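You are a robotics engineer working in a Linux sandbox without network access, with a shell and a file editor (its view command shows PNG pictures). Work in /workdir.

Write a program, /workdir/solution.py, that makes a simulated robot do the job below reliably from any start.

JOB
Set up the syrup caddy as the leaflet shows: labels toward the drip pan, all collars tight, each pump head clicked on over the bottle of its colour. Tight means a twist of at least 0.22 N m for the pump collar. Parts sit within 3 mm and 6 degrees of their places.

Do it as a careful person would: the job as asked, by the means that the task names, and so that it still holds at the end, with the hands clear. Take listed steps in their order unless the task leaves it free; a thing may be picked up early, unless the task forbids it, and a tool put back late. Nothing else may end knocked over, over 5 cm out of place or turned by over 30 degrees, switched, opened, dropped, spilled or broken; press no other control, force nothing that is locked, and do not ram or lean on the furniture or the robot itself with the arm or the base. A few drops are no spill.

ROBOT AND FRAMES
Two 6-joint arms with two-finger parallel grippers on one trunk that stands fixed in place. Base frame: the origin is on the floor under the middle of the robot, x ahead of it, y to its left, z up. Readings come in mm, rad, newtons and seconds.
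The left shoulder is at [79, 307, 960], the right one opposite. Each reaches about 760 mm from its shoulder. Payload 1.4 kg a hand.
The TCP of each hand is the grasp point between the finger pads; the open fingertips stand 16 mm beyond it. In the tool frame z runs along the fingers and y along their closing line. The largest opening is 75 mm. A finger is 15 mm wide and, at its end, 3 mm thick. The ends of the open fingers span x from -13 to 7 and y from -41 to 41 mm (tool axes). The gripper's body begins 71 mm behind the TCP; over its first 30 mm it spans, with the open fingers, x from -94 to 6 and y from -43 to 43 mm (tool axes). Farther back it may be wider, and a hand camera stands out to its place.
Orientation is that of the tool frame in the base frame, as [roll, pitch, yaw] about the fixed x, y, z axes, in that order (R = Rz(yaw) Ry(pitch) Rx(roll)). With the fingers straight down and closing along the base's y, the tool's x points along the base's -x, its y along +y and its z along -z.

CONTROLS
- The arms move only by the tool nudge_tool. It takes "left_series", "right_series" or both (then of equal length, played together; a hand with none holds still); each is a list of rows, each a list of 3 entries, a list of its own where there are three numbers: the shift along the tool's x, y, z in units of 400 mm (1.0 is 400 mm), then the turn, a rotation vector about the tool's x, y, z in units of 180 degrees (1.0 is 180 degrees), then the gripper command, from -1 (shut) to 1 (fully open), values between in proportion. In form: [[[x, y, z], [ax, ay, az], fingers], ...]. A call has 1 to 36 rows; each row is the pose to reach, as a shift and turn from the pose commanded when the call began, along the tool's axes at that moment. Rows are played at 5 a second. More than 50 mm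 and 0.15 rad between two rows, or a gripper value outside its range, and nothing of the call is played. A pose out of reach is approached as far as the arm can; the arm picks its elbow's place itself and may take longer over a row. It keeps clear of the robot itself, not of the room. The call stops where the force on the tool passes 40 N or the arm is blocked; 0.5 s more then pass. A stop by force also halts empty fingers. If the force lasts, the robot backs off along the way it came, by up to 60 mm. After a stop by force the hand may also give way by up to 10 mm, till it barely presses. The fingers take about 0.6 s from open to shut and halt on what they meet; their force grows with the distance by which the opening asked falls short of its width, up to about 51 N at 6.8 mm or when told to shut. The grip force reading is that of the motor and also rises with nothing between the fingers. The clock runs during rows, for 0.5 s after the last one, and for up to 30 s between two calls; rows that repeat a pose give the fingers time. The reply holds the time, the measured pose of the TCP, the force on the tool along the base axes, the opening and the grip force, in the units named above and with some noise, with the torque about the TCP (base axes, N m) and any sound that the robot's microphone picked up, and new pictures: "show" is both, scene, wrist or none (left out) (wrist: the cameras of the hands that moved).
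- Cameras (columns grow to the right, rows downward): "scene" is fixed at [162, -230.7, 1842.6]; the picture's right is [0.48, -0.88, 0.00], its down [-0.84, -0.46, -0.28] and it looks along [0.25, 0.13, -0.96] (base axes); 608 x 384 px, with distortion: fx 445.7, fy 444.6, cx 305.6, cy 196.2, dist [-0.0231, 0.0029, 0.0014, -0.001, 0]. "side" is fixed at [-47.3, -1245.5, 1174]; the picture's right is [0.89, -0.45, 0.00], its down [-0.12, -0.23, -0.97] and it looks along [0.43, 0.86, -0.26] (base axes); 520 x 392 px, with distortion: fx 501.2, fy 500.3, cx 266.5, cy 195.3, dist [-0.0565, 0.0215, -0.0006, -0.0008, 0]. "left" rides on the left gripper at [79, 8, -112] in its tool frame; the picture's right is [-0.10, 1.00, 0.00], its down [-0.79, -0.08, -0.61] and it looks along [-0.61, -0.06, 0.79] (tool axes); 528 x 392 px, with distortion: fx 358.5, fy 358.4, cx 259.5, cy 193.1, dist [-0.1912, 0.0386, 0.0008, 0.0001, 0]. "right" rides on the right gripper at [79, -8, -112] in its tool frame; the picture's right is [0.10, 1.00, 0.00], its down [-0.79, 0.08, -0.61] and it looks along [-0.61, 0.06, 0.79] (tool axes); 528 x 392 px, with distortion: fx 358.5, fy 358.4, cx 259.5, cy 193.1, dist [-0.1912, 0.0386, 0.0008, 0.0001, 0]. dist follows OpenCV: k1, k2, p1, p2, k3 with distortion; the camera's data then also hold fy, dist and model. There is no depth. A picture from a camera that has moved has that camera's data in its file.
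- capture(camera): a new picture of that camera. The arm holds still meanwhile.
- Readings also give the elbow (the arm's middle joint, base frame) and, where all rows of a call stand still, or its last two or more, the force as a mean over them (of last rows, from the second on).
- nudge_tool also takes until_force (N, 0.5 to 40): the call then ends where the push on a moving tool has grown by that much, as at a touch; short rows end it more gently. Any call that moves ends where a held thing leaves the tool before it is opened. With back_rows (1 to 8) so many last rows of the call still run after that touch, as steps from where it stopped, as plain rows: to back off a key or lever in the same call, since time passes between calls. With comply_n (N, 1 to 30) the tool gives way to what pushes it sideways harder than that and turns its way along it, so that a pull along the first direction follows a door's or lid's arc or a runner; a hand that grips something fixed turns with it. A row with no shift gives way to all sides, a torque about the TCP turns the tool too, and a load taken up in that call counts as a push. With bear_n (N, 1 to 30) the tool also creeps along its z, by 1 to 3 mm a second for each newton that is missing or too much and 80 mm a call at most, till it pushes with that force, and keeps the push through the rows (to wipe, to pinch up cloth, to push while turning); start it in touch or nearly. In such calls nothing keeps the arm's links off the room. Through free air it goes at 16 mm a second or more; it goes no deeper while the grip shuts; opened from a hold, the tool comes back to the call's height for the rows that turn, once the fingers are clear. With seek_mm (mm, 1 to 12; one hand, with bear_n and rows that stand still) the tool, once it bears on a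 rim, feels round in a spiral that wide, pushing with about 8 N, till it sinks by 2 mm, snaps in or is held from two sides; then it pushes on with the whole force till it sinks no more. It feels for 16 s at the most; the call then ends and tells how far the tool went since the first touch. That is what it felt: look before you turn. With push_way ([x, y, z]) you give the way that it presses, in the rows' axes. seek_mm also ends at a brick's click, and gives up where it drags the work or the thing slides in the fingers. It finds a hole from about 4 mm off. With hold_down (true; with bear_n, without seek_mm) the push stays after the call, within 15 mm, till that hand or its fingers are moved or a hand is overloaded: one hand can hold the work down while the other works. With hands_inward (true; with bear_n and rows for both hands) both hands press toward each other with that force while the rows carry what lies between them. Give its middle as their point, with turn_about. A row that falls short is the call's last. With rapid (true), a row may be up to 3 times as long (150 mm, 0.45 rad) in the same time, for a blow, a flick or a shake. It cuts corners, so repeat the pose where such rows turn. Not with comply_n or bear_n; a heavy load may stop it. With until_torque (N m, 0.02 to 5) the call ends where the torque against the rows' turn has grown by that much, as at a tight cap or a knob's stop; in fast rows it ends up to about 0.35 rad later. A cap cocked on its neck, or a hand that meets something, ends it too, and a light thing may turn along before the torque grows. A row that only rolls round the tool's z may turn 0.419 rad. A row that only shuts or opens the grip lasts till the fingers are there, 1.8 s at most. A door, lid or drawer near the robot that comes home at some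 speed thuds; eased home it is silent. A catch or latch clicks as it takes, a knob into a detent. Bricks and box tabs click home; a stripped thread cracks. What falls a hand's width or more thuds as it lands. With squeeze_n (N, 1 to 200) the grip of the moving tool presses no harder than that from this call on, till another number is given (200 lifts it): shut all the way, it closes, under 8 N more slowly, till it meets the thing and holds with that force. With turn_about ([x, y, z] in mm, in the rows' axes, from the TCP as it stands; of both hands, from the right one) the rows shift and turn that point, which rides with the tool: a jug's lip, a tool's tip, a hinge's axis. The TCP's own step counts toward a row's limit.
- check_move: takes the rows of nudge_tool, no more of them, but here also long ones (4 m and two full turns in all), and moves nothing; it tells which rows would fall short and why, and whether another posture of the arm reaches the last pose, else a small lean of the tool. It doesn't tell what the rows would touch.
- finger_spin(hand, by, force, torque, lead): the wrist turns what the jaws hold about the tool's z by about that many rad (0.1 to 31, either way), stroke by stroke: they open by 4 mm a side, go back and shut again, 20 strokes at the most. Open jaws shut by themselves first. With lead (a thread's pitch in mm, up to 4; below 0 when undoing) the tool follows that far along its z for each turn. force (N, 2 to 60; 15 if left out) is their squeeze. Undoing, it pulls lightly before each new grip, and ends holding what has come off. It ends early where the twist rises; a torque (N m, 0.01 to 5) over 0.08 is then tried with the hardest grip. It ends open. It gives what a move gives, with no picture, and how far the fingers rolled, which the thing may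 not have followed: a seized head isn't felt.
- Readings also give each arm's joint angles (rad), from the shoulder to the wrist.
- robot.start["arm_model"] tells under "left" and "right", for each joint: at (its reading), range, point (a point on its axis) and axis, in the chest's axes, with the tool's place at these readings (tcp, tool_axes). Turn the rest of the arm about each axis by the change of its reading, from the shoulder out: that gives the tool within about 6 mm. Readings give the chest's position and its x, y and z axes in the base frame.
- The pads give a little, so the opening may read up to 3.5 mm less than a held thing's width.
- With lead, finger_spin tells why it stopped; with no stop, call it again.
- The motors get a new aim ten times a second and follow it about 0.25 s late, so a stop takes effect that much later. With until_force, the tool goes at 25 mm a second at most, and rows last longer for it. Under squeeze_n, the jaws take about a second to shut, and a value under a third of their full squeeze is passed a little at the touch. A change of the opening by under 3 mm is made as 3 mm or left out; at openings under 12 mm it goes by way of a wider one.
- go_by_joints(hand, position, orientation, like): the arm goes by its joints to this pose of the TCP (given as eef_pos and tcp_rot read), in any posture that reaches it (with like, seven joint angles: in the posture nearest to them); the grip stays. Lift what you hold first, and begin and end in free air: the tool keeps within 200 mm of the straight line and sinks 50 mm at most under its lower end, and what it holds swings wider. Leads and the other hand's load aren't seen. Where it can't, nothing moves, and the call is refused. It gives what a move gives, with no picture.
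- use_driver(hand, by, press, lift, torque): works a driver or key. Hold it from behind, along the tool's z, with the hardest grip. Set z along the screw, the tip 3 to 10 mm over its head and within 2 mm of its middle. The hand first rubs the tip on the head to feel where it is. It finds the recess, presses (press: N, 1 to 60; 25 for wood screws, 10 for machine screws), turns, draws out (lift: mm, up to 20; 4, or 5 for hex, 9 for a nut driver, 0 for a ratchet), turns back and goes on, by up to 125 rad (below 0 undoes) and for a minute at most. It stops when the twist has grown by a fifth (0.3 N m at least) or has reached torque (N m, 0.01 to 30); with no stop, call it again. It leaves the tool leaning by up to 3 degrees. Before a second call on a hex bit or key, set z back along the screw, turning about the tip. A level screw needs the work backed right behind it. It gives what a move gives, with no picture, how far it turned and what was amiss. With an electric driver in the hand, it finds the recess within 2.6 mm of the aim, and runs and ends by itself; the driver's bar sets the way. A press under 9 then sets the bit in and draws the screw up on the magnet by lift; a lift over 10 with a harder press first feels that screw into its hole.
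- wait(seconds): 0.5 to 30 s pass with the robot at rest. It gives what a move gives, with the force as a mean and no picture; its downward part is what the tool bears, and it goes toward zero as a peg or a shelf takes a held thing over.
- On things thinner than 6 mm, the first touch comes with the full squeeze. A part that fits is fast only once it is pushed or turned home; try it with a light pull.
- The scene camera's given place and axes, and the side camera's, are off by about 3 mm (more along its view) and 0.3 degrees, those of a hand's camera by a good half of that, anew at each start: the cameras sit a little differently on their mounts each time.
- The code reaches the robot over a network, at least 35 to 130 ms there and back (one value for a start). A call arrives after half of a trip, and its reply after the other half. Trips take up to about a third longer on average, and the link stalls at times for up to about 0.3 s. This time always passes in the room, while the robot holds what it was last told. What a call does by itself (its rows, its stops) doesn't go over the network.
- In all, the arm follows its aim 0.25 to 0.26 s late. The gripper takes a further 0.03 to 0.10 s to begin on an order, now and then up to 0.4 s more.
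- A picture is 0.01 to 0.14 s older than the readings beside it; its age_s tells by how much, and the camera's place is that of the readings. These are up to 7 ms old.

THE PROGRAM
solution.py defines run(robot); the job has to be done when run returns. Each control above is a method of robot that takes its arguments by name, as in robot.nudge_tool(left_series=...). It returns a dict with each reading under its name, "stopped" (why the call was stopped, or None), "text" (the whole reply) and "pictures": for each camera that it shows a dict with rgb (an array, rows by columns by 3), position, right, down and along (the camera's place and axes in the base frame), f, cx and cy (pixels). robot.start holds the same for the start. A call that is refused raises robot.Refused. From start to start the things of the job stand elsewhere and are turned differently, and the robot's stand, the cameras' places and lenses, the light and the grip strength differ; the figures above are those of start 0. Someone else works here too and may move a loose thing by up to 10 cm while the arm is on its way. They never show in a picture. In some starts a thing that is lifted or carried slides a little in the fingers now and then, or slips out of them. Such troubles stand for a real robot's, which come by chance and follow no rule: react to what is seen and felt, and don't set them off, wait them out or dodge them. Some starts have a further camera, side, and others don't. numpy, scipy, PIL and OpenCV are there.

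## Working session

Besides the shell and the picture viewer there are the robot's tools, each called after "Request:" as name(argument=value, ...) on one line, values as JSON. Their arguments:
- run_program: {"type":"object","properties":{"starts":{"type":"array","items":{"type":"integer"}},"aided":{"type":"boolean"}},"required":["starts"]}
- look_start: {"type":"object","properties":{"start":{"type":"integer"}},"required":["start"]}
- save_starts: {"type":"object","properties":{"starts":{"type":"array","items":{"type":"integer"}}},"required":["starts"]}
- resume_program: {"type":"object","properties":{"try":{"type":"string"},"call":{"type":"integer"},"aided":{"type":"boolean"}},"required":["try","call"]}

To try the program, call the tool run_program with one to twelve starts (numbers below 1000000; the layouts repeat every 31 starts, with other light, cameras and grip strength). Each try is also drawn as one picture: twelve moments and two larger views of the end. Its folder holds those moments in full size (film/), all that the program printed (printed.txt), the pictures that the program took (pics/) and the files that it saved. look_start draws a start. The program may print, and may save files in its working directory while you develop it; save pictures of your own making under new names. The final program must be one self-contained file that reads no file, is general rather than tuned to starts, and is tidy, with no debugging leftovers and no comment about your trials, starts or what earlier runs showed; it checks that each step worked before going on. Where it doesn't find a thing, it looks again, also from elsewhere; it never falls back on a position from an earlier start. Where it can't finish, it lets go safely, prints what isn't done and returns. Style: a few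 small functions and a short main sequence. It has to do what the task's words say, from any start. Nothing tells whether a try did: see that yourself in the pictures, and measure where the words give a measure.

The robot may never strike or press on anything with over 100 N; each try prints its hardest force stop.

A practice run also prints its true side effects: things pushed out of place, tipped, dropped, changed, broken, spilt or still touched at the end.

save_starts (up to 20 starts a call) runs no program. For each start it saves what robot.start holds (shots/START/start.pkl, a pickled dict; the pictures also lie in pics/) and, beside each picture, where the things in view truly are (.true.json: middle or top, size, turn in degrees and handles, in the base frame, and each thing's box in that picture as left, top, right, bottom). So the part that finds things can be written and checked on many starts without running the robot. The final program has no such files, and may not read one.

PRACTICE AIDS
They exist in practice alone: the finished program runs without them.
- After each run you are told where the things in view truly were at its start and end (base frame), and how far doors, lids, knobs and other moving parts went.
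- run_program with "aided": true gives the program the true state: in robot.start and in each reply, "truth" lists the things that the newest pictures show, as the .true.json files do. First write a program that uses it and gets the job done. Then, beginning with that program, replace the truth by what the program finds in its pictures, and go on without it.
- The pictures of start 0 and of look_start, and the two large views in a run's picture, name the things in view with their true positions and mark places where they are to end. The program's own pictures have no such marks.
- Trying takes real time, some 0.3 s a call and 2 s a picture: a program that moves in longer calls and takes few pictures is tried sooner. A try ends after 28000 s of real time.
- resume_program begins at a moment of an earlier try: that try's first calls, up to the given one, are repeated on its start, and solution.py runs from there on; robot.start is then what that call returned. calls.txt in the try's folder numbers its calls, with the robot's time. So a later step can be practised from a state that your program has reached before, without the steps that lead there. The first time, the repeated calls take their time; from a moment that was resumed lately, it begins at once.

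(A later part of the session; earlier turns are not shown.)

```bash
cd /workdir && wc -l src/*.py && cat src/10_geometry.py src/20_shapes.py src/30_belief.py
```

```text
  127 src/10_geometry.py
  119 src/20_shapes.py
  266 src/30_belief.py
  147 src/40_find.py
  168 src/50_arm.py
  103 src/60_plan.py
  223 src/70_cell.py
   89 src/75_moves.py
  462 src/80_steps.py
  102 src/90_main.py
 1806 total
"""Sets up the syrup caddy: drip pan, bottles, pumps, collars and heads, in the leaflet's order.

Shape models of the parts are fitted to the pictures. One Kalman filter holds the poses of the parts
together with the errors of the arms and cameras. Lengths are in mm, angles in rad.
"""
from collections import namedtuple
from functools import cached_property

import cv2
import numpy as np
from numpy.linalg import inv, norm
from scipy.sparse.csgraph import dijkstra
from scipy.spatial.transform import Rotation

TABLE = 740.0
UP = np.array([0.0, 0.0, 1.0])
DEG = np.pi / 180


# ---------------------------------------------------------------- poses

def pose(turn=None, place=(0, 0, 0)):
    T = np.eye(4)
    T[:3, 3] = place
    if turn is not None:
        T[:3, :3] = turn
    return T


def rot(vector):
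    return cv2.Rodrigues(np.asarray(vector, float))[0]


def twist(x):
    return pose(rot(x[3:]), x[:3])


def untwist(T):
    return np.r_[T[:3, 3], Rotation.from_matrix(T[:3, :3]).as_rotvec()]


def flat(x=0.0, y=0.0, z=0.0, yaw=0.0):
    return pose(rot(UP * yaw), (x, y, z))


def quarter(turns):
    return flat(yaw=turns * np.pi / 2)


def shifted(T, by):
    return pose(None, by) @ T


def yaw_of(T):
    return np.arctan2(-T[0, 1], T[1, 1])


def wrap(angle):
    return (angle + np.pi) % (2 * np.pi) - np.pi


def carry(T, points):
    return points @ T[:3, :3].T + T[:3, 3]


def unit(v):
    return v / np.maximum(norm(v, axis=-1, keepdims=True), 1e-9)


def adjoint(T):
    """Takes a small twist in the frame T to the parent frame."""
    R = T[:3, :3]
    return np.block([[R, np.cross(T[:3, 3], R.T).T], [np.zeros((3, 3)), R]])


def between(A, B, step, turn):
    """Evenly spaced poses after A up to B, no farther apart than step and turn."""
    d = untwist(inv(A) @ B)
    n = int(np.ceil(max(norm(d[:3]) / step, norm(d[3:]) / turn, 1e-6)))
    return [A @ twist(d * k / n) for k in range(1, n + 1)]


def pointing(place, yaw, tilt):
    """A tool pose whose fingers lean from straight down toward the heading yaw."""
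    return pose(rot(UP * yaw) @ rot([0, -tilt, 0]) @ np.diag([-1.0, 1.0, -1.0]), place)


# ---------------------------------------------------------------- the arms' kinematics

SIDES = {"left": 1, "right": -1}
LOW = np.array([-2.583, -1.536, 0.45, -1.536, 0.035, -2.059])
HIGH = np.array([3.019, 2.059, 3.054, 1.536, 3.107, 2.059])
REST = np.array([0, 0, 1, 1, 1, 0]) * np.pi / 2
JOINT_PLACES = np.array([[60, 300, 920], [80, 300, 960], [80, 300, 1224],
                         [325, 300, 1284], [325, 300, 1210], [325, 300, 1175]], float)


def forward(s, q):
    """The tool's pose and the joints' screws (6 x 6, base frame) for the arm on side s."""
    axes = np.array([[0, 0, -s], [0, 1, 0], [0, 1, 0], [0, 1, 0], [s, 0, 0], [0, 0, s]], float)
    T, places, ways = np.eye(4), [], []
    for place, axis, angle in zip(JOINT_PLACES * [1, s, 1], axes, q - REST):
        places.append(carry(T, place))
        ways.append(T[:3, :3] @ axis)
        R = rot(axis * angle)
        T = T @ pose(R, place - R @ place)
    return T @ pointing((281, 300 * s, 1043.7), 0, 0), np.c_[np.cross(places, ways), ways].T


def inverse(s, T):
    """The joint angles for a tool pose; out of reach, the elbow's angle falls below its range."""
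    x, z = T[:3, 0], T[:3, 2]
    wrist = T[:3, 3] - 44 * x - 166.3 * z - [60, 300 * s, 960]
    heading = np.arctan2(wrist[1], wrist[0])
    out = np.array([np.cos(heading), np.sin(heading), 0])
    pitch = np.arctan2(-z @ out, -z[2])
    lean = np.arcsin(np.clip(z[1] * out[0] - z[0] * out[1], -1, 1))
    far, high = np.hypot(*wrist[:2]) - 20 + 74 * np.sin(pitch), wrist[2] + 74 * np.cos(pitch)
    upper, lower = 264, np.hypot(245, 60)
    bend = np.arccos(np.clip((far ** 2 + high ** 2 - upper ** 2 - lower ** 2) / (2 * upper * lower), -1, 1))
    q2 = np.arctan2(far, high) - np.arctan2(lower * np.sin(bend), upper + lower * np.cos(bend))
    q3 = bend + np.arctan2(60, 245)
    ahead = out * np.cos(pitch) - UP * np.sin(pitch)
    roll = np.arctan2(np.linalg.det([ahead, x, z]), -ahead @ x)
    return np.array([-s * heading, q2, q3, pitch + np.pi - q2 - q3, s * lean + np.pi / 2, s * roll])


# ---------------------------------------------------------------- shapes of the parts

def box(x, y, z0, z1, a, b, corner=0.0, fillet=0.0):
    """An upright prism about (x, y) with half widths a and b."""
    return x, y, z0, z1, a, b, corner, fillet


def rod(z0, z1, radius, fillet=0.0):
    return box(0, 0, z0, z1, radius, radius, radius, fillet)


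def line(a, b, radius=0.0):
    """Edge samples: place, direction and the radius by which the edge is rounded."""
    a, b = np.array(a, float), np.array(b, float)
    n = max(2, int(norm(b - a)))
    return np.c_[a + np.outer((np.arange(n) + 0.5) / n, b - a), np.tile(unit(b - a), (n, 1)), np.full(n, radius)]


def ring(x, y, z, a, b, corner=0.0, radius=0.0):
    parts = []
    for k in range(4):
        p, q = (a - corner, b - corner) if k % 2 == 0 else (b - corner, a - corner)
        n = int(corner * np.pi / 2)
        t = (np.arange(n) + 0.5) / max(n, 1) * np.pi / 2
        c, s = np.cos(t), np.sin(t)
        E = np.c_[p + corner * c, q + corner * s, 0 * t, -s, c, 0 * t, np.full(n, radius)]
        if q > 0.5:
            E = np.vstack([line((p + corner, -q, 0), (p + corner, q, 0), radius), E])
        T = flat(x, y, z, k * np.pi / 2)
        parts.append(np.c_[carry(T, E[:, :3]), E[:, 3:6] @ T[:3, :3].T, E[:, 6]])
    return np.vstack(parts)


def edges_of(x, y, z0, z1, a, b, corner, fillet):
    corners = sorted({(x + i * (a - corner), y + j * (b - corner)) for i in (-1, 1) for j in (-1, 1)})
    rings = [ring(x, y, z, a - fillet, b - fillet, corner - fillet, fillet) for z in (z0 + fillet, z1 - fillet)]
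    return np.vstack(rings + [line((*c, z0 + fillet), (*c, z1 - fillet), corner) for c in corners])


def panel(y, x, z0, z1):
    corners = [(x, y, z0), (-x, y, z0), (-x, y, z1), (x, y, z1)]
    return np.vstack([line(corners[i - 1], corners[i]) for i in range(4)])


class Shape:
    def __init__(self, solids, marks=(), plain=(), keep=None):
        """The edges of the solids and the marks show in pictures; plain solids only take up room."""
        self.solids = np.array([*solids, *plain], float)
        self.edges = np.vstack([edges_of(*s) for s in solids] + list(marks))
        if keep:
            self.edges = self.edges[keep(*self.edges[:, :3].T)]
        self.hulls = [np.vstack([ring(x, y, z, a, b, corner)[::3, :3] for z in (z0, z1)])
                      for x, y, z0, z1, a, b, corner, _ in self.solids]
        self.footprint = np.vstack([np.vstack(self.hulls)[::4] * [k, k, 0] for k in (1, 0.4)]) + 7.5 * UP
        x, y, z0, z1, a, b = self.solids.T[:6]
        low, high = np.c_[x - a, y - b, z0].min(0), np.c_[x + a, y + b, z1].max(0)
        self.middle, self.radius = (low + high) / 2, norm(high - low) / 2

    def distance(self, points):
        """Signed distance of points from the surface."""
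        nearest = np.inf
        for x, y, z0, z1, a, b, corner, fillet in self.solids:
            u, v = np.abs(points[..., 0] - x) - a + corner, np.abs(points[..., 1] - y) - b + corner
            u = np.hypot(np.maximum(u, 0), np.maximum(v, 0)) + np.minimum(np.maximum(u, v), 0) - corner + fillet
            v = np.abs(points[..., 2] - (z0 + z1) / 2) - (z1 - z0) / 2 + fillet
            d = np.hypot(np.maximum(u, 0), np.maximum(v, 0)) + np.minimum(np.maximum(u, v), 0) - fillet
            nearest = np.minimum(nearest, d)
        return nearest

    def hides(self, points, eye):
        ways = unit(eye - points)
        along = ((self.middle - points) * ways).sum(1)
        near = norm(points + ways * np.maximum(along, 0)[:, None] - self.middle, axis=1) < self.radius
        first = np.maximum(along - self.radius, 0)[near, None]
        steps = first + np.linspace(0, 1, 40) ** 1.6 * (along[near, None] + self.radius - first)
        near[near] = self.distance(points[near, None] + ways[near, None] * steps[..., None]).min(1) < -0.4
        return near

    def outline(self, eye, every):
        """Places and directions of the edges and silhouettes that the eye sees."""
        E = self.edges[::every]
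        across = unit(np.cross(E[:, 3:6], E[:, :3] - eye))
        round_ = E[:, 6] > 0
        E, across = np.vstack([E, E[round_]]), np.vstack([across, -across[round_]])
        points = E[:, :3] + across * E[:, 6:]
        real = (E[:, 6] == 0) | (self.distance(points + 0.5 * across) > 0.48)
        real[real] = ~self.hides(points[real], eye)
        return points[real], E[real, 3:6]


def bottle_shape(half, corner):
    return Shape([box(0, 0, 1.2, 106.3, half, half, corner, corner), rod(106.3, 109.5, 15), rod(118, 126.1, 13)],
                 [ring(0, 0, 126.1, 8.2, 8.2, 8.2), line((0, 0, 110), (0, 0, 118), 12.3)], [rod(109, 119, 12.3)])


POCKETS = {"yellow": (-78, 28, 12), "red": (0, 28, 12), "blue": (78, 28, 12)}
RECESS = (0, -38, 12)
SHAPES = {
    "caddy": Shape([box(0, 28, 19, 42, 120, 37), box(0, 0, 0, 19, 120, 65)],
                   [ring(x, y, 42, 24, 24) for x, y, _ in POCKETS.values()]
                   + [ring(0, -38, 19, 101.5, 20.6), panel(-9.2, 55, 26.9, 40.2)],
                   [box(0, 28, 0, 42, 120, 37)], lambda x, y, z: (z > 4) & ((y < -8.9) | (abs(z - 19) > 0.1))),
    "pan": Shape([box(0, 0, 0, 18, 100.2, 20, 6)],
                 [line((x + d, -16, 17.7), (x + d, 16, 17.7)) for x in range(-88, 89, 11) for d in (-1.6, 1.6)],
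                 keep=lambda x, y, z: z > 1),
    "bottle": bottle_shape(22.6, 3.5),
    "squeezed bottle": bottle_shape(22.0, 3.9),
    "rack": Shape([box(0, 0, 92, 112, 95, 20), box(0, 0, 0, 8, 95, 35)] + [box(x, 0, 8, 92, 5, 20) for x in (-90, 90)],
                  keep=lambda x, y, z: (z > 2) & ((abs(x) < 94.9) | (abs(z - 92) > 0.1))),
    "pump": Shape([rod(0, 70, 2.6), rod(72, 100, 7.5), rod(100, 102.5, 12.1), rod(102.5, 122.3, 7), rod(122.3, 134, 4)],
                  keep=lambda x, y, z: (z < 67) | (z > 71)),
    "collar": Shape([rod(0, 15.5, 17.55)], [ring(0, 0, 15.5, 7.5, 7.5, 7.5)]),
    "head": Shape([rod(0, 15, 11.4), rod(17, 25, 13.4, 1.7)],
                  [line((0, -15, 20), (0, -35, 19.5), 3.5), line((0, -37.3, 18), (0, -40.3, 12.5), 3.5)],
                  [rod(14, 18, 11.4), box(0, -25, 16.7, 22.9, 3.1, 14, 3.1, 3.1), box(0, -39, 12, 20, 2, 2, 2)],
                  lambda x, y, z: (y < -14) | (z < 14) | (z > 18.8)),
}


# ---------------------------------------------------------------- what is known, and how well

class Belief:
    """A Kalman filter over slots of six numbers each."""

    def __init__(self, slots=30):
        self.x, self.P = np.zeros(6 * slots), np.zeros((6 * slots, 6 * slots))
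        self.free = [slice(6 * k, 6 * k + 6) for k in range(slots)]

    def slot(self, spread):
        slot = self.free.pop()
        self.fade(slot, spread, 0)
        return slot

    def fade(self, slot, spread, keep):
        """Keeps that share of what is known of a slot; the rest falls back to zero with that spread."""
        self.x[slot] *= keep
        self.P[slot] *= keep
        self.P[:, slot] *= keep
        self.loosen(slot, np.multiply(spread, np.sqrt(1 - keep ** 2)))

    def loosen(self, slot, spread):
        self.P[slot, slot] += np.diag(np.square(spread))

    def update(self, G, info, pull):
        """Takes in a measurement of G x, given by its information matrix and vector."""
        PG = self.P @ G.T
        gain = PG @ inv(np.eye(6) + info @ G @ PG)
        self.x += gain @ pull
        self.P -= gain @ info @ PG.T
        self.P = (self.P + self.P.T) / 2


def spread(place, height, lean, yaw):
    return np.array([place, place, height, lean, lean, yaw])


class Frame:
    """A frame whose pose on its parent (or in the base frame) is estimated."""

    def __init__(self, belief, T, doubt, parent=None):
        self.belief, self.slot, self.guess, self.parent = belief, belief.slot(doubt), T, parent
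        self.table = np.array([0.07, -0.17, 5.05])

    @property
    def lost(self):
        return self.guess is None or bool(self.parent and self.parent.lost)

    def put(self, T, doubt, parent=None):
        self.guess, self.parent = T, parent
        self.belief.fade(self.slot, doubt, 0)

    def local(self):
        return self.guess @ twist(self.belief.x[self.slot])

    def pose(self):
        return self.parent.pose() @ self.local() if self.parent else self.local()

    def jacobian(self):
        J = self.parent.jacobian() if self.parent else np.zeros((6, len(self.belief.x)))
        J[:, self.slot] += adjoint(self.pose())
        return J

    def relative(self, other):
        """The pose in another frame, and how a small twist of it depends on the belief."""
        T = self.pose()
        return inv(other.pose()) @ T, adjoint(inv(T)) @ (self.jacobian() - other.jacobian())


class Thing(Frame):
    def __init__(self, belief, kind, colour=None):
        super().__init__(belief, None, np.zeros(6))
        self.kind, self.colour = kind, colour
        self.name = f"{colour} {kind}" if colour else kind
        self.last_place, self.agreement, self.faces, self.clicked = None, None, np.zeros(4), False

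    @property
    def shape(self):
        return SHAPES["squeezed bottle" if self.kind == "bottle" and isinstance(self.parent, Arm) else self.kind]

    @property
    def base(self):
        """The part that stands on the table and bears this one."""
        return self.parent.base if isinstance(self.parent, Thing) else self

    @property
    def missing(self):
        """Whether the last picture showed its place without it."""
        return self.agreement is not None and self.agreement < 0.25

    def lose(self):
        self.last_place = self.pose()[:2, 3]
        self.guess = self.parent = self.agreement = None

    def rests_on(self, other):
        return self is other or isinstance(self.parent, Thing) and self.parent.rests_on(other)


# ---------------------------------------------------------------- measuring in pictures

FINGER = np.array([[6.5, 0, 15], [6.5, 3, 15], [-4, 0, 15], [-4, 3, 15], [7, 0, -62], [7, 26, -50], [7, 25, -70],
                   [-52, 0, -34], [-52, 14, -34], [-62, 0, -62]], float)
Fit = namedtuple("Fit", "twist info pull agreement share")


def sample(image, uv):
    uv = uv.astype(np.float32)
    return cv2.remap(image, uv[..., 0], uv[..., 1], cv2.INTER_LINEAR, borderMode=cv2.BORDER_REPLICATE)


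def blur(image, sigma):
    return cv2.GaussianBlur(image, (0, 0), sigma)


def camera_pose(data):
    return pose(Rotation.from_matrix(np.c_[data["right"], data["down"], data["along"]]).as_matrix(), data["position"])


class Picture:
    def __init__(self, data, camera, opening=None):
        """A picture from the camera's frame; a hand's picture has the fingers in it at that opening."""
        self.data, self.camera = data, camera
        self.light = blur((data["rgb"].astype(np.float32) / 255 + 0.01) ** 2.2, 0.7)
        self.gain = 26 / (blur(self.light.mean(2), 4) + 0.006) ** 0.7
        self.clear = np.zeros(self.gain.shape, np.uint8)
        self.clear[3:-3, 3:-3] = 1
        if opening is not None:
            self.mask_fingers(opening)
        gx, gy = (cv2.Sobel(self.light, -1, k, 1 - k) * self.gain[..., None] / 8 for k in (1, 0))
        xx, xy, yy = (blur((a * b).sum(2), 0.6) for a, b in ((gx, gx), (gx, gy), (gy, gy)))
        self.grain = np.dstack([xx - yy, 2 * xy]) * (self.clear / (xx + yy + 2.5))[..., None]

    @cached_property
    def paints(self):
        return paints(self)

    def mask_fingers(self, opening):
        hand = np.zeros_like(self.clear)
        hand[int(self.data["cy"] + 105):] = 1
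        for s in (-1, 1):
            uv = self.pixels(carry(inv(self.camera.local()), (FINGER + [0, opening / 2, 0]) * [1, s, 1]))
            cv2.fillConvexPoly(hand, cv2.convexHull(uv.astype(np.int32)), 1)
        self.clear[cv2.dilate(hand, np.ones((9, 9))) > 0] = 0

    def pixels(self, points):
        """Where points, given in the camera's frame, show."""
        d = self.data
        k1, k2, p1, p2, k3 = d["dist"]
        depth = np.maximum(points[..., 2], 1.0)
        x, y = points[..., 0] / depth, points[..., 1] / depth
        r = np.minimum(x * x + y * y, 1.6)
        g = 1 + r * (k1 + r * (k2 + r * k3))
        return np.stack([d["f"] * (x * g + 2 * p1 * x * y + p2 * (r + 2 * x * x)) + d["cx"],
                         d["fy"] * (y * g + p1 * (r + 2 * y * y) + 2 * p2 * x * y) + d["cy"]], -1)

    def read(self, image, uv):
        """The nearest pixels' values; outside the picture, those of its border."""
        h, w = self.clear.shape
        return image[np.clip(uv[..., 1] + 0.5, 0, h - 1).astype(int), np.clip(uv[..., 0] + 0.5, 0, w - 1).astype(int)]

    def shows(self, T, points, others):
        """Which points of the frame T lie in the picture with nothing else before them."""
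        seen = self.read(self.clear, self.pixels(carry(T, points))) > 0
        for shape, place in others:
            back = inv(place)
            seen[seen] = ~shape.hides(carry(back @ T, points[seen]), back[:3, 3])
        return seen

    def trace(self, shape, T, others, gap=2.0):
        """The shape's visible outline at the pose T in the camera's frame, about every gap pixels."""
        every = max(1, int(gap * norm(carry(T, shape.middle)) / self.data["f"] + 0.5))
        points, ways = shape.outline(inv(T)[:3, 3], every)
        seen = self.shows(T, points, others)
        points, ways = points[seen], ways[seen]
        uv = self.pixels(carry(T, points))
        along = unit(self.pixels(carry(T, points + 0.2 * ways)) - uv)
        flow = np.stack([(self.pixels(carry(T @ twist(d), points)) - uv) / d.sum()
                         for d in np.diag(spread(0.1, 0.1, 1e-3, 1e-3))], -1)
        return uv, along[:, ::-1] * [-1, 1], flow, seen.mean() if len(seen) else 0

    def agreement(self, grain, uv, across):
        """From 0 for clutter toward 1 where the picture's edges run as the outline does."""
        g = self.read(grain, uv)
        return (g[..., 0] @ (across[:, 0] ** 2 - across[:, 1] ** 2) + g[..., 1] @ (2 * across.prod(1))) / len(across)

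    def nearest_edges(self, uv, across, reach):
        """For each outline point, the offset of the likeliest edge across it and a weight."""
        s = np.arange(-reach - 1, reach + 1.01, 0.5)
        path = uv[:, None] + across[:, None] * s[:, None]
        along = across[:, None, ::-1] * [-1, 1]
        v = sum(sample(self.light, path + k * along) for k in (-1, 0, 1)) / 3
        g = norm(v[:, 2:] - v[:, :-2], axis=2) * self.read(self.gain, uv)[:, None]
        a, b, c = g[:, :-2], g[:, 1:-1], g[:, 2:]
        score = ((b >= a) & (b > c) & (b > 1.2)) * np.sqrt(b) * np.exp(-(s[2:-2] / reach) ** 2)
        best = np.arange(len(uv)), score.argmax(1)
        a, b, c = a[best], b[best], c[best]
        return s[2:-2][best[1]] + 0.25 * (a - c) / np.minimum(a - 2 * b + c, -1e-6), (score[best] > 0) * b / (b + 4)


def search(picture, uv, across, flow, prior):
    """The twist, within the prior's doubt, that lays the outline best on the picture's edges."""
    every = 1 + len(uv) // 130
    uv, across, flow = uv[::every], across[::every], flow[::every]
    motion = np.einsum("nai,naj->ij", flow, flow) / len(uv)
    doubt = np.sqrt(np.trace(motion @ prior))
    rng, stiff, best = np.random.default_rng(0), inv(prior), np.zeros((1, 6))
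    for size, count, sigma, keep in ((1e3, int(min(300 + 30 * doubt ** 2, 12000)), min(doubt / 2, 2.5), 30),
                                     (2.0, 1500, 1.2, 8), (0.8, 400, 0.5, 1)):
        root = np.linalg.cholesky(inv(stiff / 1.7 + motion / size ** 2))
        tries = np.vstack([best, best[rng.integers(len(best), size=count)] + rng.normal(size=(count, 6)) @ root.T])
        moved = uv + (tries @ flow.reshape(-1, 6).T).reshape(len(tries), -1, 2)
        score = picture.agreement(blur(picture.grain, max(sigma, 0.5)), moved, across)
        best = tries[np.argsort(0.004 * ((tries @ stiff) * tries).sum(1) - score)[:keep]]
    return best[0]


def fit(picture, shape, T, prior, others=()):
    """Fits a shape to the picture's edges near the pose T (camera's frame)."""
    uv, across, flow, _ = picture.trace(shape, T, others)
    if len(uv) < 14:
        return None
    x, stiff = search(picture, uv, across, flow, prior), inv(prior)
    for reach in (3, 2, 1.5):
        uv, across, flow, share = picture.trace(shape, T @ twist(x), others)
        if len(uv) < 14:
            return None
        offset, weight = picture.nearest_edges(uv, across, reach)
        H = np.einsum("na,nai->ni", across, flow)
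        offset = offset + H @ x
        for _ in range(5):
            w = weight / (1 + ((offset - H @ x) * 3 / reach) ** 2) ** 2 / (0.5 + len(uv) / 300)
            info, pull = H.T @ (H * w[:, None]), H.T @ (w * offset)
            x = np.linalg.solve(info + stiff, pull)
    return Fit(x, info, pull, picture.agreement(picture.grain, uv, across), share)


def around(picture, thing, things):
    """The shapes of the other things, with their poses in the camera's frame."""
    back = inv(picture.camera.pose())
    return [(t.shape, back @ t.pose()) for t in things if t is not thing]


def measure(picture, thing, things, slide=None):
    """Corrects the belief by what the picture shows of a thing. Gives the agreement, None if out of view.

    slide is a further doubt about the thing; it is taken on only if it gives a clearly better fit.
    """
    belief, others = thing.belief, around(picture, thing, things)
    T, G = thing.relative(picture.camera)
    sight = np.r_[0.007 * (inv(T)[:3, 3] - thing.shape.middle), 0, 0, 0]
    floor = np.diag(spread(0.15, 0.15, 0.002, 0.002) ** 2) + np.outer(sight, sight)
    prior = G @ belief.P @ G.T + floor
    found = fit(picture, thing.shape, T, prior, others)
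    if found is None or found.share < (0.1 if thing.kind == "caddy" else 0.3):
        return None
    if slide is not None:
        wide = fit(picture, thing.shape, T, prior + slide, others)
        if wide and wide.agreement > max(found.agreement + 0.1, 0.35):
            belief.P[thing.slot, thing.slot] += slide
            found = wide
    if found.agreement > 0.3:
        soften = inv(np.eye(6) + found.info @ floor)
        belief.update(G, soften @ found.info, soften @ found.pull)
    return found.agreement
```

```bash
cd /workdir && cat src/40_find.py src/50_arm.py
```

```text
# ---------------------------------------------------------------- finding parts by colour and silhouette

def band(v, low, high, soft):
    return np.clip(np.minimum(v - low, high - v) / soft + 0.5, 0, 1)


def ratios(picture):
    """For each pixel the logarithms of red over green, of blue over green, and of green."""
    r, g, b = np.log(blur(picture.data["rgb"].astype(np.float32), 0.6) + 8).transpose(2, 0, 1)
    return np.dstack([r - g, b - g, g])


def balance(picture, things):
    """Takes the bare table, where enough of it shows, as the camera's white card."""
    grid = np.array([[x, y, TABLE] for x in range(345, 590, 8) for y in range(-320, 130, 8)], float)
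    back = inv(picture.camera.pose())
    grid = grid[picture.shows(back, grid, around(picture, None, things))]
    if len(grid) > 120:
        v = picture.read(ratios(picture), picture.pixels(carry(back, grid)))
        picture.camera.table = np.median(v[v[:, 2] >= np.median(v[:, 2])], 0)


def paints(picture):
    """For each colour or material, how much each pixel looks like it."""
    red, blue, light = (ratios(picture) - picture.camera.table).astype(np.float32).transpose(2, 0, 1)
    hue, deep = np.arctan2(blue, red) / DEG, np.hypot(red, blue)
    grey = band(deep, -1, 0.26, 0.1) * np.maximum(band(blue - red, 0.075, 9, 0.06), band(light, -9, -0.75, 0.3))
    return {"red": band(hue, -12, 38, 10) * band(deep, 0.17, 9, 0.15),
            "blue": band(hue, 108, 160, 10) * band(deep, 0.25, 9, 0.12),
            "yellow": band(hue, -88, -46, 10) * band(deep, 0.27, 9, 0.25),
            "caddy": band(hue, -45, 20, 10) * band(deep, 0.1, 0.6, 0.08) * band(light, -9, -0.2, 0.2),
            "rack": band(hue, -72, -38, 10) * band(deep, 0.16, 0.55, 0.1),
            "collar": grey * band(light, -9, -0.1, 0.3),
            "pan": grey * band(blur(light, 2), -9, 0.1, 0.2),
            "pump": grey * band(light, -0.6, 9, 0.3),
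            "table": band(deep, -1, 0.1, 0.08) * band(light, -0.85, 9, 0.3)}


YAWS = {"caddy": range(0, 180, 6), "rack": range(0, 180, 6), "pan": range(0, 180, 6), "bottle": range(0, 90, 15),
        "head": range(0, 360, 15), "collar": (0,), "pump": (0,)}


def disc(radius):
    return cv2.getStructuringElement(cv2.MORPH_ELLIPSE, (int(radius) * 2 + 1,) * 2)


def silhouette(size, polygons):
    mask = np.zeros(size, np.uint8)
    for points in polygons:
        cv2.fillConvexPoly(mask, cv2.convexHull(np.clip(points * 16, -1e5, 1e5).astype(np.int32)), 1, shift=4)
    return mask


def evidence(picture, group, others):
    """How much each pixel looks like a group of things and like their surroundings, where nothing else shows."""
    hulls = [carry(T, hull) for shape, T in others for hull in shape.hulls]
    polygons = [picture.pixels(hull) for hull in hulls if hull[:, 2].min() > 10]
    free = picture.clear > cv2.dilate(silhouette(picture.clear.shape, polygons), np.ones((3, 3)))
    paint, table = np.max([picture.paints[t.colour or t.kind] for t in group], 0), picture.paints["table"]
    return np.where(free[..., None], np.dstack([paint, (1 - paint + table) / 2]), [0.3, 0.7]).astype(np.float32)


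def match(picture, shown, shape, poses, half, cell):
    """Slides the shape's silhouettes at some poses over the table, by up to half (x, y); gives the best match."""
    eye, middle = picture.camera.pose()[:3, 3], carry(poses[0], shape.middle)
    pad = int((shape.radius + 1.5 * shape.middle[2] + 15) / cell)
    nx, ny = (int(h / cell) + pad for h in half)
    shifts = np.stack(np.meshgrid(np.arange(-nx, nx + 1), np.arange(-ny, ny + 1), [0]), -1)[:, :, 0] * cell
    plan = sample(shown, picture.pixels(carry(inv(picture.camera.pose()), middle + shifts)))
    plan[..., 0] = cv2.morphologyEx(plan[..., 0], cv2.MORPH_CLOSE, disc(8 / cell))
    scores = []
    for T in poses:
        rays = [carry(T, hull) - eye for hull in shape.hulls]
        shadows = [eye + ray * (middle[2] - eye[2]) / np.minimum(ray[:, 2:], -1) - middle for ray in rays]
        polygons = [shadow[:, :2] / cell + pad for shadow in shadows]
        body = silhouette((2 * pad + 1,) * 2, polygons)
        halo = cv2.dilate(body, disc(9 / cell)) - body
        if shape is SHAPES["bottle"]:
            body &= 1 - silhouette(body.shape, polygons[1:])
        scores.append(sum(cv2.matchTemplate(plan[..., k].copy(), (m / max(m.sum(), 1)).astype(np.float32), cv2.TM_CCORR)
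                          for k, m in enumerate((body, halo))) - 1)
    k, i, j = np.unravel_index(np.argmax(scores), np.shape(scores))
    return scores[k][i, j], shifted(poses[k], shifts[pad + i, pad + j])


def find(picture, thing, load, others, low, high):
    """The likeliest poses of a thing that stands on the table between two corners, with scores up to 2."""
    shown, shape, back = evidence(picture, [thing, *load], others), thing.shape, inv(picture.camera.pose())

    def turned(place):
        return [flat(*place, TABLE, yaw * DEG) for yaw in YAWS[thing.kind]]

    tile = min(20 * (picture.camera.pose()[2, 3] - TABLE) / shape.middle[2], 200)
    xs, ys = (np.linspace(a, b, int((b - a) / tile) * 2 + 3) for a, b in zip(low, high))
    half, rough, found = (xs[1] - xs[0], ys[1] - ys[0]), [], []
    for x in xs[1::2]:
        for y in ys[1::2]:
            corners = np.array([[x + i * half[0], y + j * half[1], TABLE] for i in (-1, 0, 1) for j in (-1, 0, 1)])
            if picture.shows(back, corners + UP * shape.middle[2], ()).any():
                rough.append(match(picture, shown, shape, turned((x, y)), half, 4))
    for score, T in sorted(rough, key=lambda v: -v[0])[:4]:
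        score, T = match(picture, shown, shape, turned(T[:2, 3]), (15, 15), 3 if shape.radius > 100 else 1.5)
        for T in (T, T @ quarter(2))[:1 + (thing.kind == "caddy")]:
            fitted = fit(picture, shape, back @ T, np.diag(spread(2.5, 0.2, 0.002, 0.07) ** 2), others)
            if fitted and score > 0.25:
                T = T @ twist(fitted.twist)
                found.append((score + fitted.agreement, flat(*T[:2, 3], TABLE, yaw_of(T))))
    return sorted(found, key=lambda v: -v[0])


def front_edge(picture):
    """Where the table begins."""
    grid = np.array([[[x, y, TABLE] for y in range(-250, 251, 10)] for x in range(390, 150, -2)], float)
    bare = picture.read(picture.paints["table"], picture.pixels(carry(inv(picture.camera.pose()), grid))).mean(1)
    return grid[np.argmax(bare < bare.min() + 0.25), 0, 0] - 8


# ---------------------------------------------------------------- the bottles' labels

LABEL = np.array([[x, -22.8, z] for x in (-13, 13) for z in range(48, 75, 3)]
                 + [[x, -22.8, 50] for x in (-10, -7, 7, 10)], float)
BESIDE_LABEL = np.array([[x, -22.8, z] for x in (-12, -6, 0, 6, 12) for z in (36, 94)], float)


def facing(T):
    """How squarely a camera sees the front of a bottle that has the pose T in its frame."""
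    return unit(carry(T, LABEL.mean(0))) @ T[:3, 1]


def read_faces(picture, bottle, things):
    """Adds up, for each face of a bottle, the evidence that it bears the label."""
    others = around(picture, bottle, things)
    for k in range(4):
        T = inv(picture.camera.pose()) @ bottle.pose() @ quarter(k)
        if facing(T) > 0.25:
            on, beside = (picture.read(picture.paints[bottle.colour], picture.pixels(carry(T, points)))
                          [picture.shows(T, points, others)] for points in (LABEL, BESIDE_LABEL))
            if len(on) > 8 and len(beside) > 3:
                bottle.faces[k] += facing(T) * (beside.mean() - 2 * on.mean())


def label_candidates(bottle):
    """The faces that may bear the label."""
    best = bottle.faces.max()
    return [k for k in range(4) if bottle.faces[k] > max(best - 0.4, -0.2) or bottle.faces[k] == best]


# ---------------------------------------------------------------- an arm

TIP = np.array([1.0, 0.0, 16.0])
STIFFNESS = np.array([80, 80, 80, 10, 10, 10]) * 1000.0
FRICTION = np.array([4.5, 13, 9.5, 7, 7.5, 6]) / 1000
BACKLASH = np.array([3.6, 0.8, 0.3, 0.2, 1.3, 1.2]) / 1000
WOBBLE = np.array([1.5, 1.2, 1.2, 2, 2, 2]) / 1000
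WEIGHT = {"bottle": 2.2, "pan": 0.8}


class Failed(Exception):
    """A step did not work."""


class Stopped(Failed):
    """The robot stopped a move before its end."""


class Arm:
    """Moves one arm by true poses: the readings are corrected by the estimated errors of its joints."""

    lost = False

    def __init__(self, robot, side, belief):
        self.robot, self.side, self.s, self.belief = robot, side, SIDES[side], belief
        self.foot = Frame(belief, flat(60, 300 * self.s, 920), spread(3, 3, 0.007, 0.004))
        self.zero = belief.slot([0.012, 0.012, 0.012, 0.05, 0.04, 0.05])
        self.wobble = belief.slot(WOBBLE)
        self.q, self.play, self.bias, self.friction = None, np.zeros(6), np.zeros(6), FRICTION
        self.grip, self.held, self.heard = 1.0, None, ""
        self.note(robot.start)
        self.command = self.reading
        mount = inv(self.reading) @ camera_pose(robot.start["pictures"][side])
        self.camera = Frame(belief, mount, spread(1.5, 3, 0.0025, 0.0025), self)

    def note(self, reply):
        self.opening, self.moment = reply[f"{self.side}_width"], reply[f"{self.side}_moment"]
        self.heard += "".join(line for line in reply.get("text", "").splitlines() if line.startswith("heard"))
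        turn = Rotation.from_euler("xyz", reply[f"{self.side}_tcp_rot"]).as_matrix()
        self.reading, self.joints = pose(turn, reply[f"{self.side}_eef_pos"]), reply[f"{self.side}_joint angles"]
        q = inverse(self.s, self.reading)
        if self.q is not None:
            self.play = np.clip(self.play - (q - self.q), -BACKLASH, BACKLASH)
            moved = np.abs(q - self.q).max()
            self.belief.fade(self.wobble, WOBBLE, np.exp(-moved / 0.3 - 0.15 * min(moved / 0.005, 1)))
        self.q = q

    def error(self, q):
        """What the joints' true angles have over their readings."""
        sag = [0, 0.003 * (0.6 + np.sin(q[1])), 0.005, 0, 0, 0]
        return self.belief.x[self.zero] + self.belief.x[self.wobble] + sag

    def mounting(self):
        return self.foot.pose() @ inv(self.foot.guess)

    def pose(self):
        return self.mounting() @ forward(self.s, self.q + self.play + self.error(self.q))[0]

    def jacobian(self):
        J, screws = self.foot.jacobian(), forward(self.s, self.q + self.error(self.q))[1]
        J[:, self.zero] = J[:, self.wobble] = screws
        return J

    def angles(self, T):
        """The readings that the joints have at a true pose."""
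        q = inverse(self.s, inv(self.mounting()) @ T)
        return q - self.error(q)

    def slack(self, T):
        """How far the joints stay from their limits at a true pose."""
        q = inverse(self.s, T) - self.belief.x[self.zero]
        return min((q - LOW).min(), (HIGH - q).min())

    def picture(self):
        data = self.robot.capture(camera=self.side)["pictures"][self.side]
        return Picture(data, self.camera, self.opening)

    def send(self, poses, **options):
        """Plays commanded poses, as the robot reckons them."""
        path = [self.command]
        for T in poses:
            path += between(path[-1], T, 48, 0.145)
        for k in range(1, len(path), 36):
            steps = [untwist(inv(self.command) @ T) for T in path[k:k + 36]]
            rows = [[list(d[:3] / 400), list(d[3:] / np.pi), float(self.grip)] for d in steps]
            reply = self.robot.nudge_tool(**{f"{self.side}_series": rows}, **options)
            self.note(reply)
            self.command = path[k:k + 36][-1]
            if reply["stopped"]:
                self.resume()
                raise Stopped(reply["stopped"])

    def resume(self):
        """Commands the pose that the arm has reached."""
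        self.command = forward(self.s, self.q + self.bias)[0]
        angles = Rotation.from_matrix(self.command[:3, :3]).as_euler("xyz")
        try:
            self.note(self.robot.go_by_joints(hand=self.side, position=list(self.command[:3, 3]),
                                              orientation=list(angles), like=list(self.joints)))
        except self.robot.Refused:
            self.command = self.reading

    def spring(self, q, force):
        """The joint offsets that make the finger tips bear their load and press with a force (N, base axes)."""
        T, screws = forward(self.s, q + self.error(q))
        force = force + UP * (WEIGHT.get(self.held.kind, 0) if self.held else 0)
        return screws.T @ np.r_[force, np.cross(carry(T, TIP), force)] / STIFFNESS

    def follow(self, path, forces=(0, 0, 0), **options):
        """Goes along true poses, each joint led by its friction; gives the joints' shortfall and last ways."""
        rows, way, last = [], np.zeros(6), self.q + self.play
        for T, force in zip(path, np.broadcast_to(forces, (len(path), 3))):
            q = self.angles(T)
            way, last = np.clip(way + (q - last) / 0.0008, -1, 1), q
            motor = q + BACKLASH * way - self.play * (1 - np.abs(way))
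            rows.append(forward(self.s, motor + self.bias + self.friction * way + self.spring(q, force))[0])
        self.send(rows + rows[-1:], **options)
        return motor - self.q, way

    def line(self, stops, step):
        """Poses from here through the stops, slowing down toward the end."""
        path = [self.pose()]
        for T in stops:
            path += between(path[-1], T, step, min(step / 200, 0.13))
        rest = untwist(inv(path[-1]) @ path[-2])
        if norm(rest[:3]) + 200 * norm(rest[3:]) > 6:
            path[-1:-1] = [path[-1] @ twist(rest * share) for share in (0.4, 0.1)]
        return path[1:]

    def glide(self, stops, step=30.0):
        """Goes through free air, and learns from it how the joints trail their commands."""
        start = self.q
        short, way = self.follow(self.line(stops, step))
        if np.abs(short).max() > 0.1:
            self.resume()
            raise Stopped("the arm fell short")
        gain = 0.4 + 0.5 * min(np.abs(self.q - start).max() / 0.3, 1)
        self.bias = np.clip(self.bias + gain * short * np.abs(way), -0.04, 0.04)
        self.friction = np.clip(self.friction + (0.9 - gain) / 4 * short * way, 0.5 * FRICTION, 1.8 * FRICTION)

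    def miss(self, T, point=TIP):
        return carry(T, point) - carry(self.pose(), point)

    def settle(self, T, point=TIP, within=1.0, tries=3):
        """Brings a point of the tool's frame to where it is at the pose T."""
        for _ in range(tries):
            if norm(self.miss(T, point) * [1, 1, 0.5]) < within:
                break
            self.glide([T], 8)

    def press(self, T, force, rows=4):
        """Builds up a force at the finger tips while they stay at a pose."""
        self.follow([T] * rows, np.outer(np.linspace(0.4, 1, rows), force))

    def bear(self, T, force):
        """Raises the push at a pose to a force; leading the joints by most of it keeps it straight down."""
        ramp = np.minimum(force + np.arange(-7, 5), force)
        self.follow([T] * len(ramp), np.outer(ramp, -0.6 * UP), bear_n=force, push_way=list(-self.command[2, :3]))

    def relax(self):
        """Takes the push off what the hand touches."""
        self.follow([self.pose()])

    def fingers(self, opening, **options):
        self.grip = min(opening / 37.5 - 1, 1)
        self.send([self.command] * 2, **options)
```

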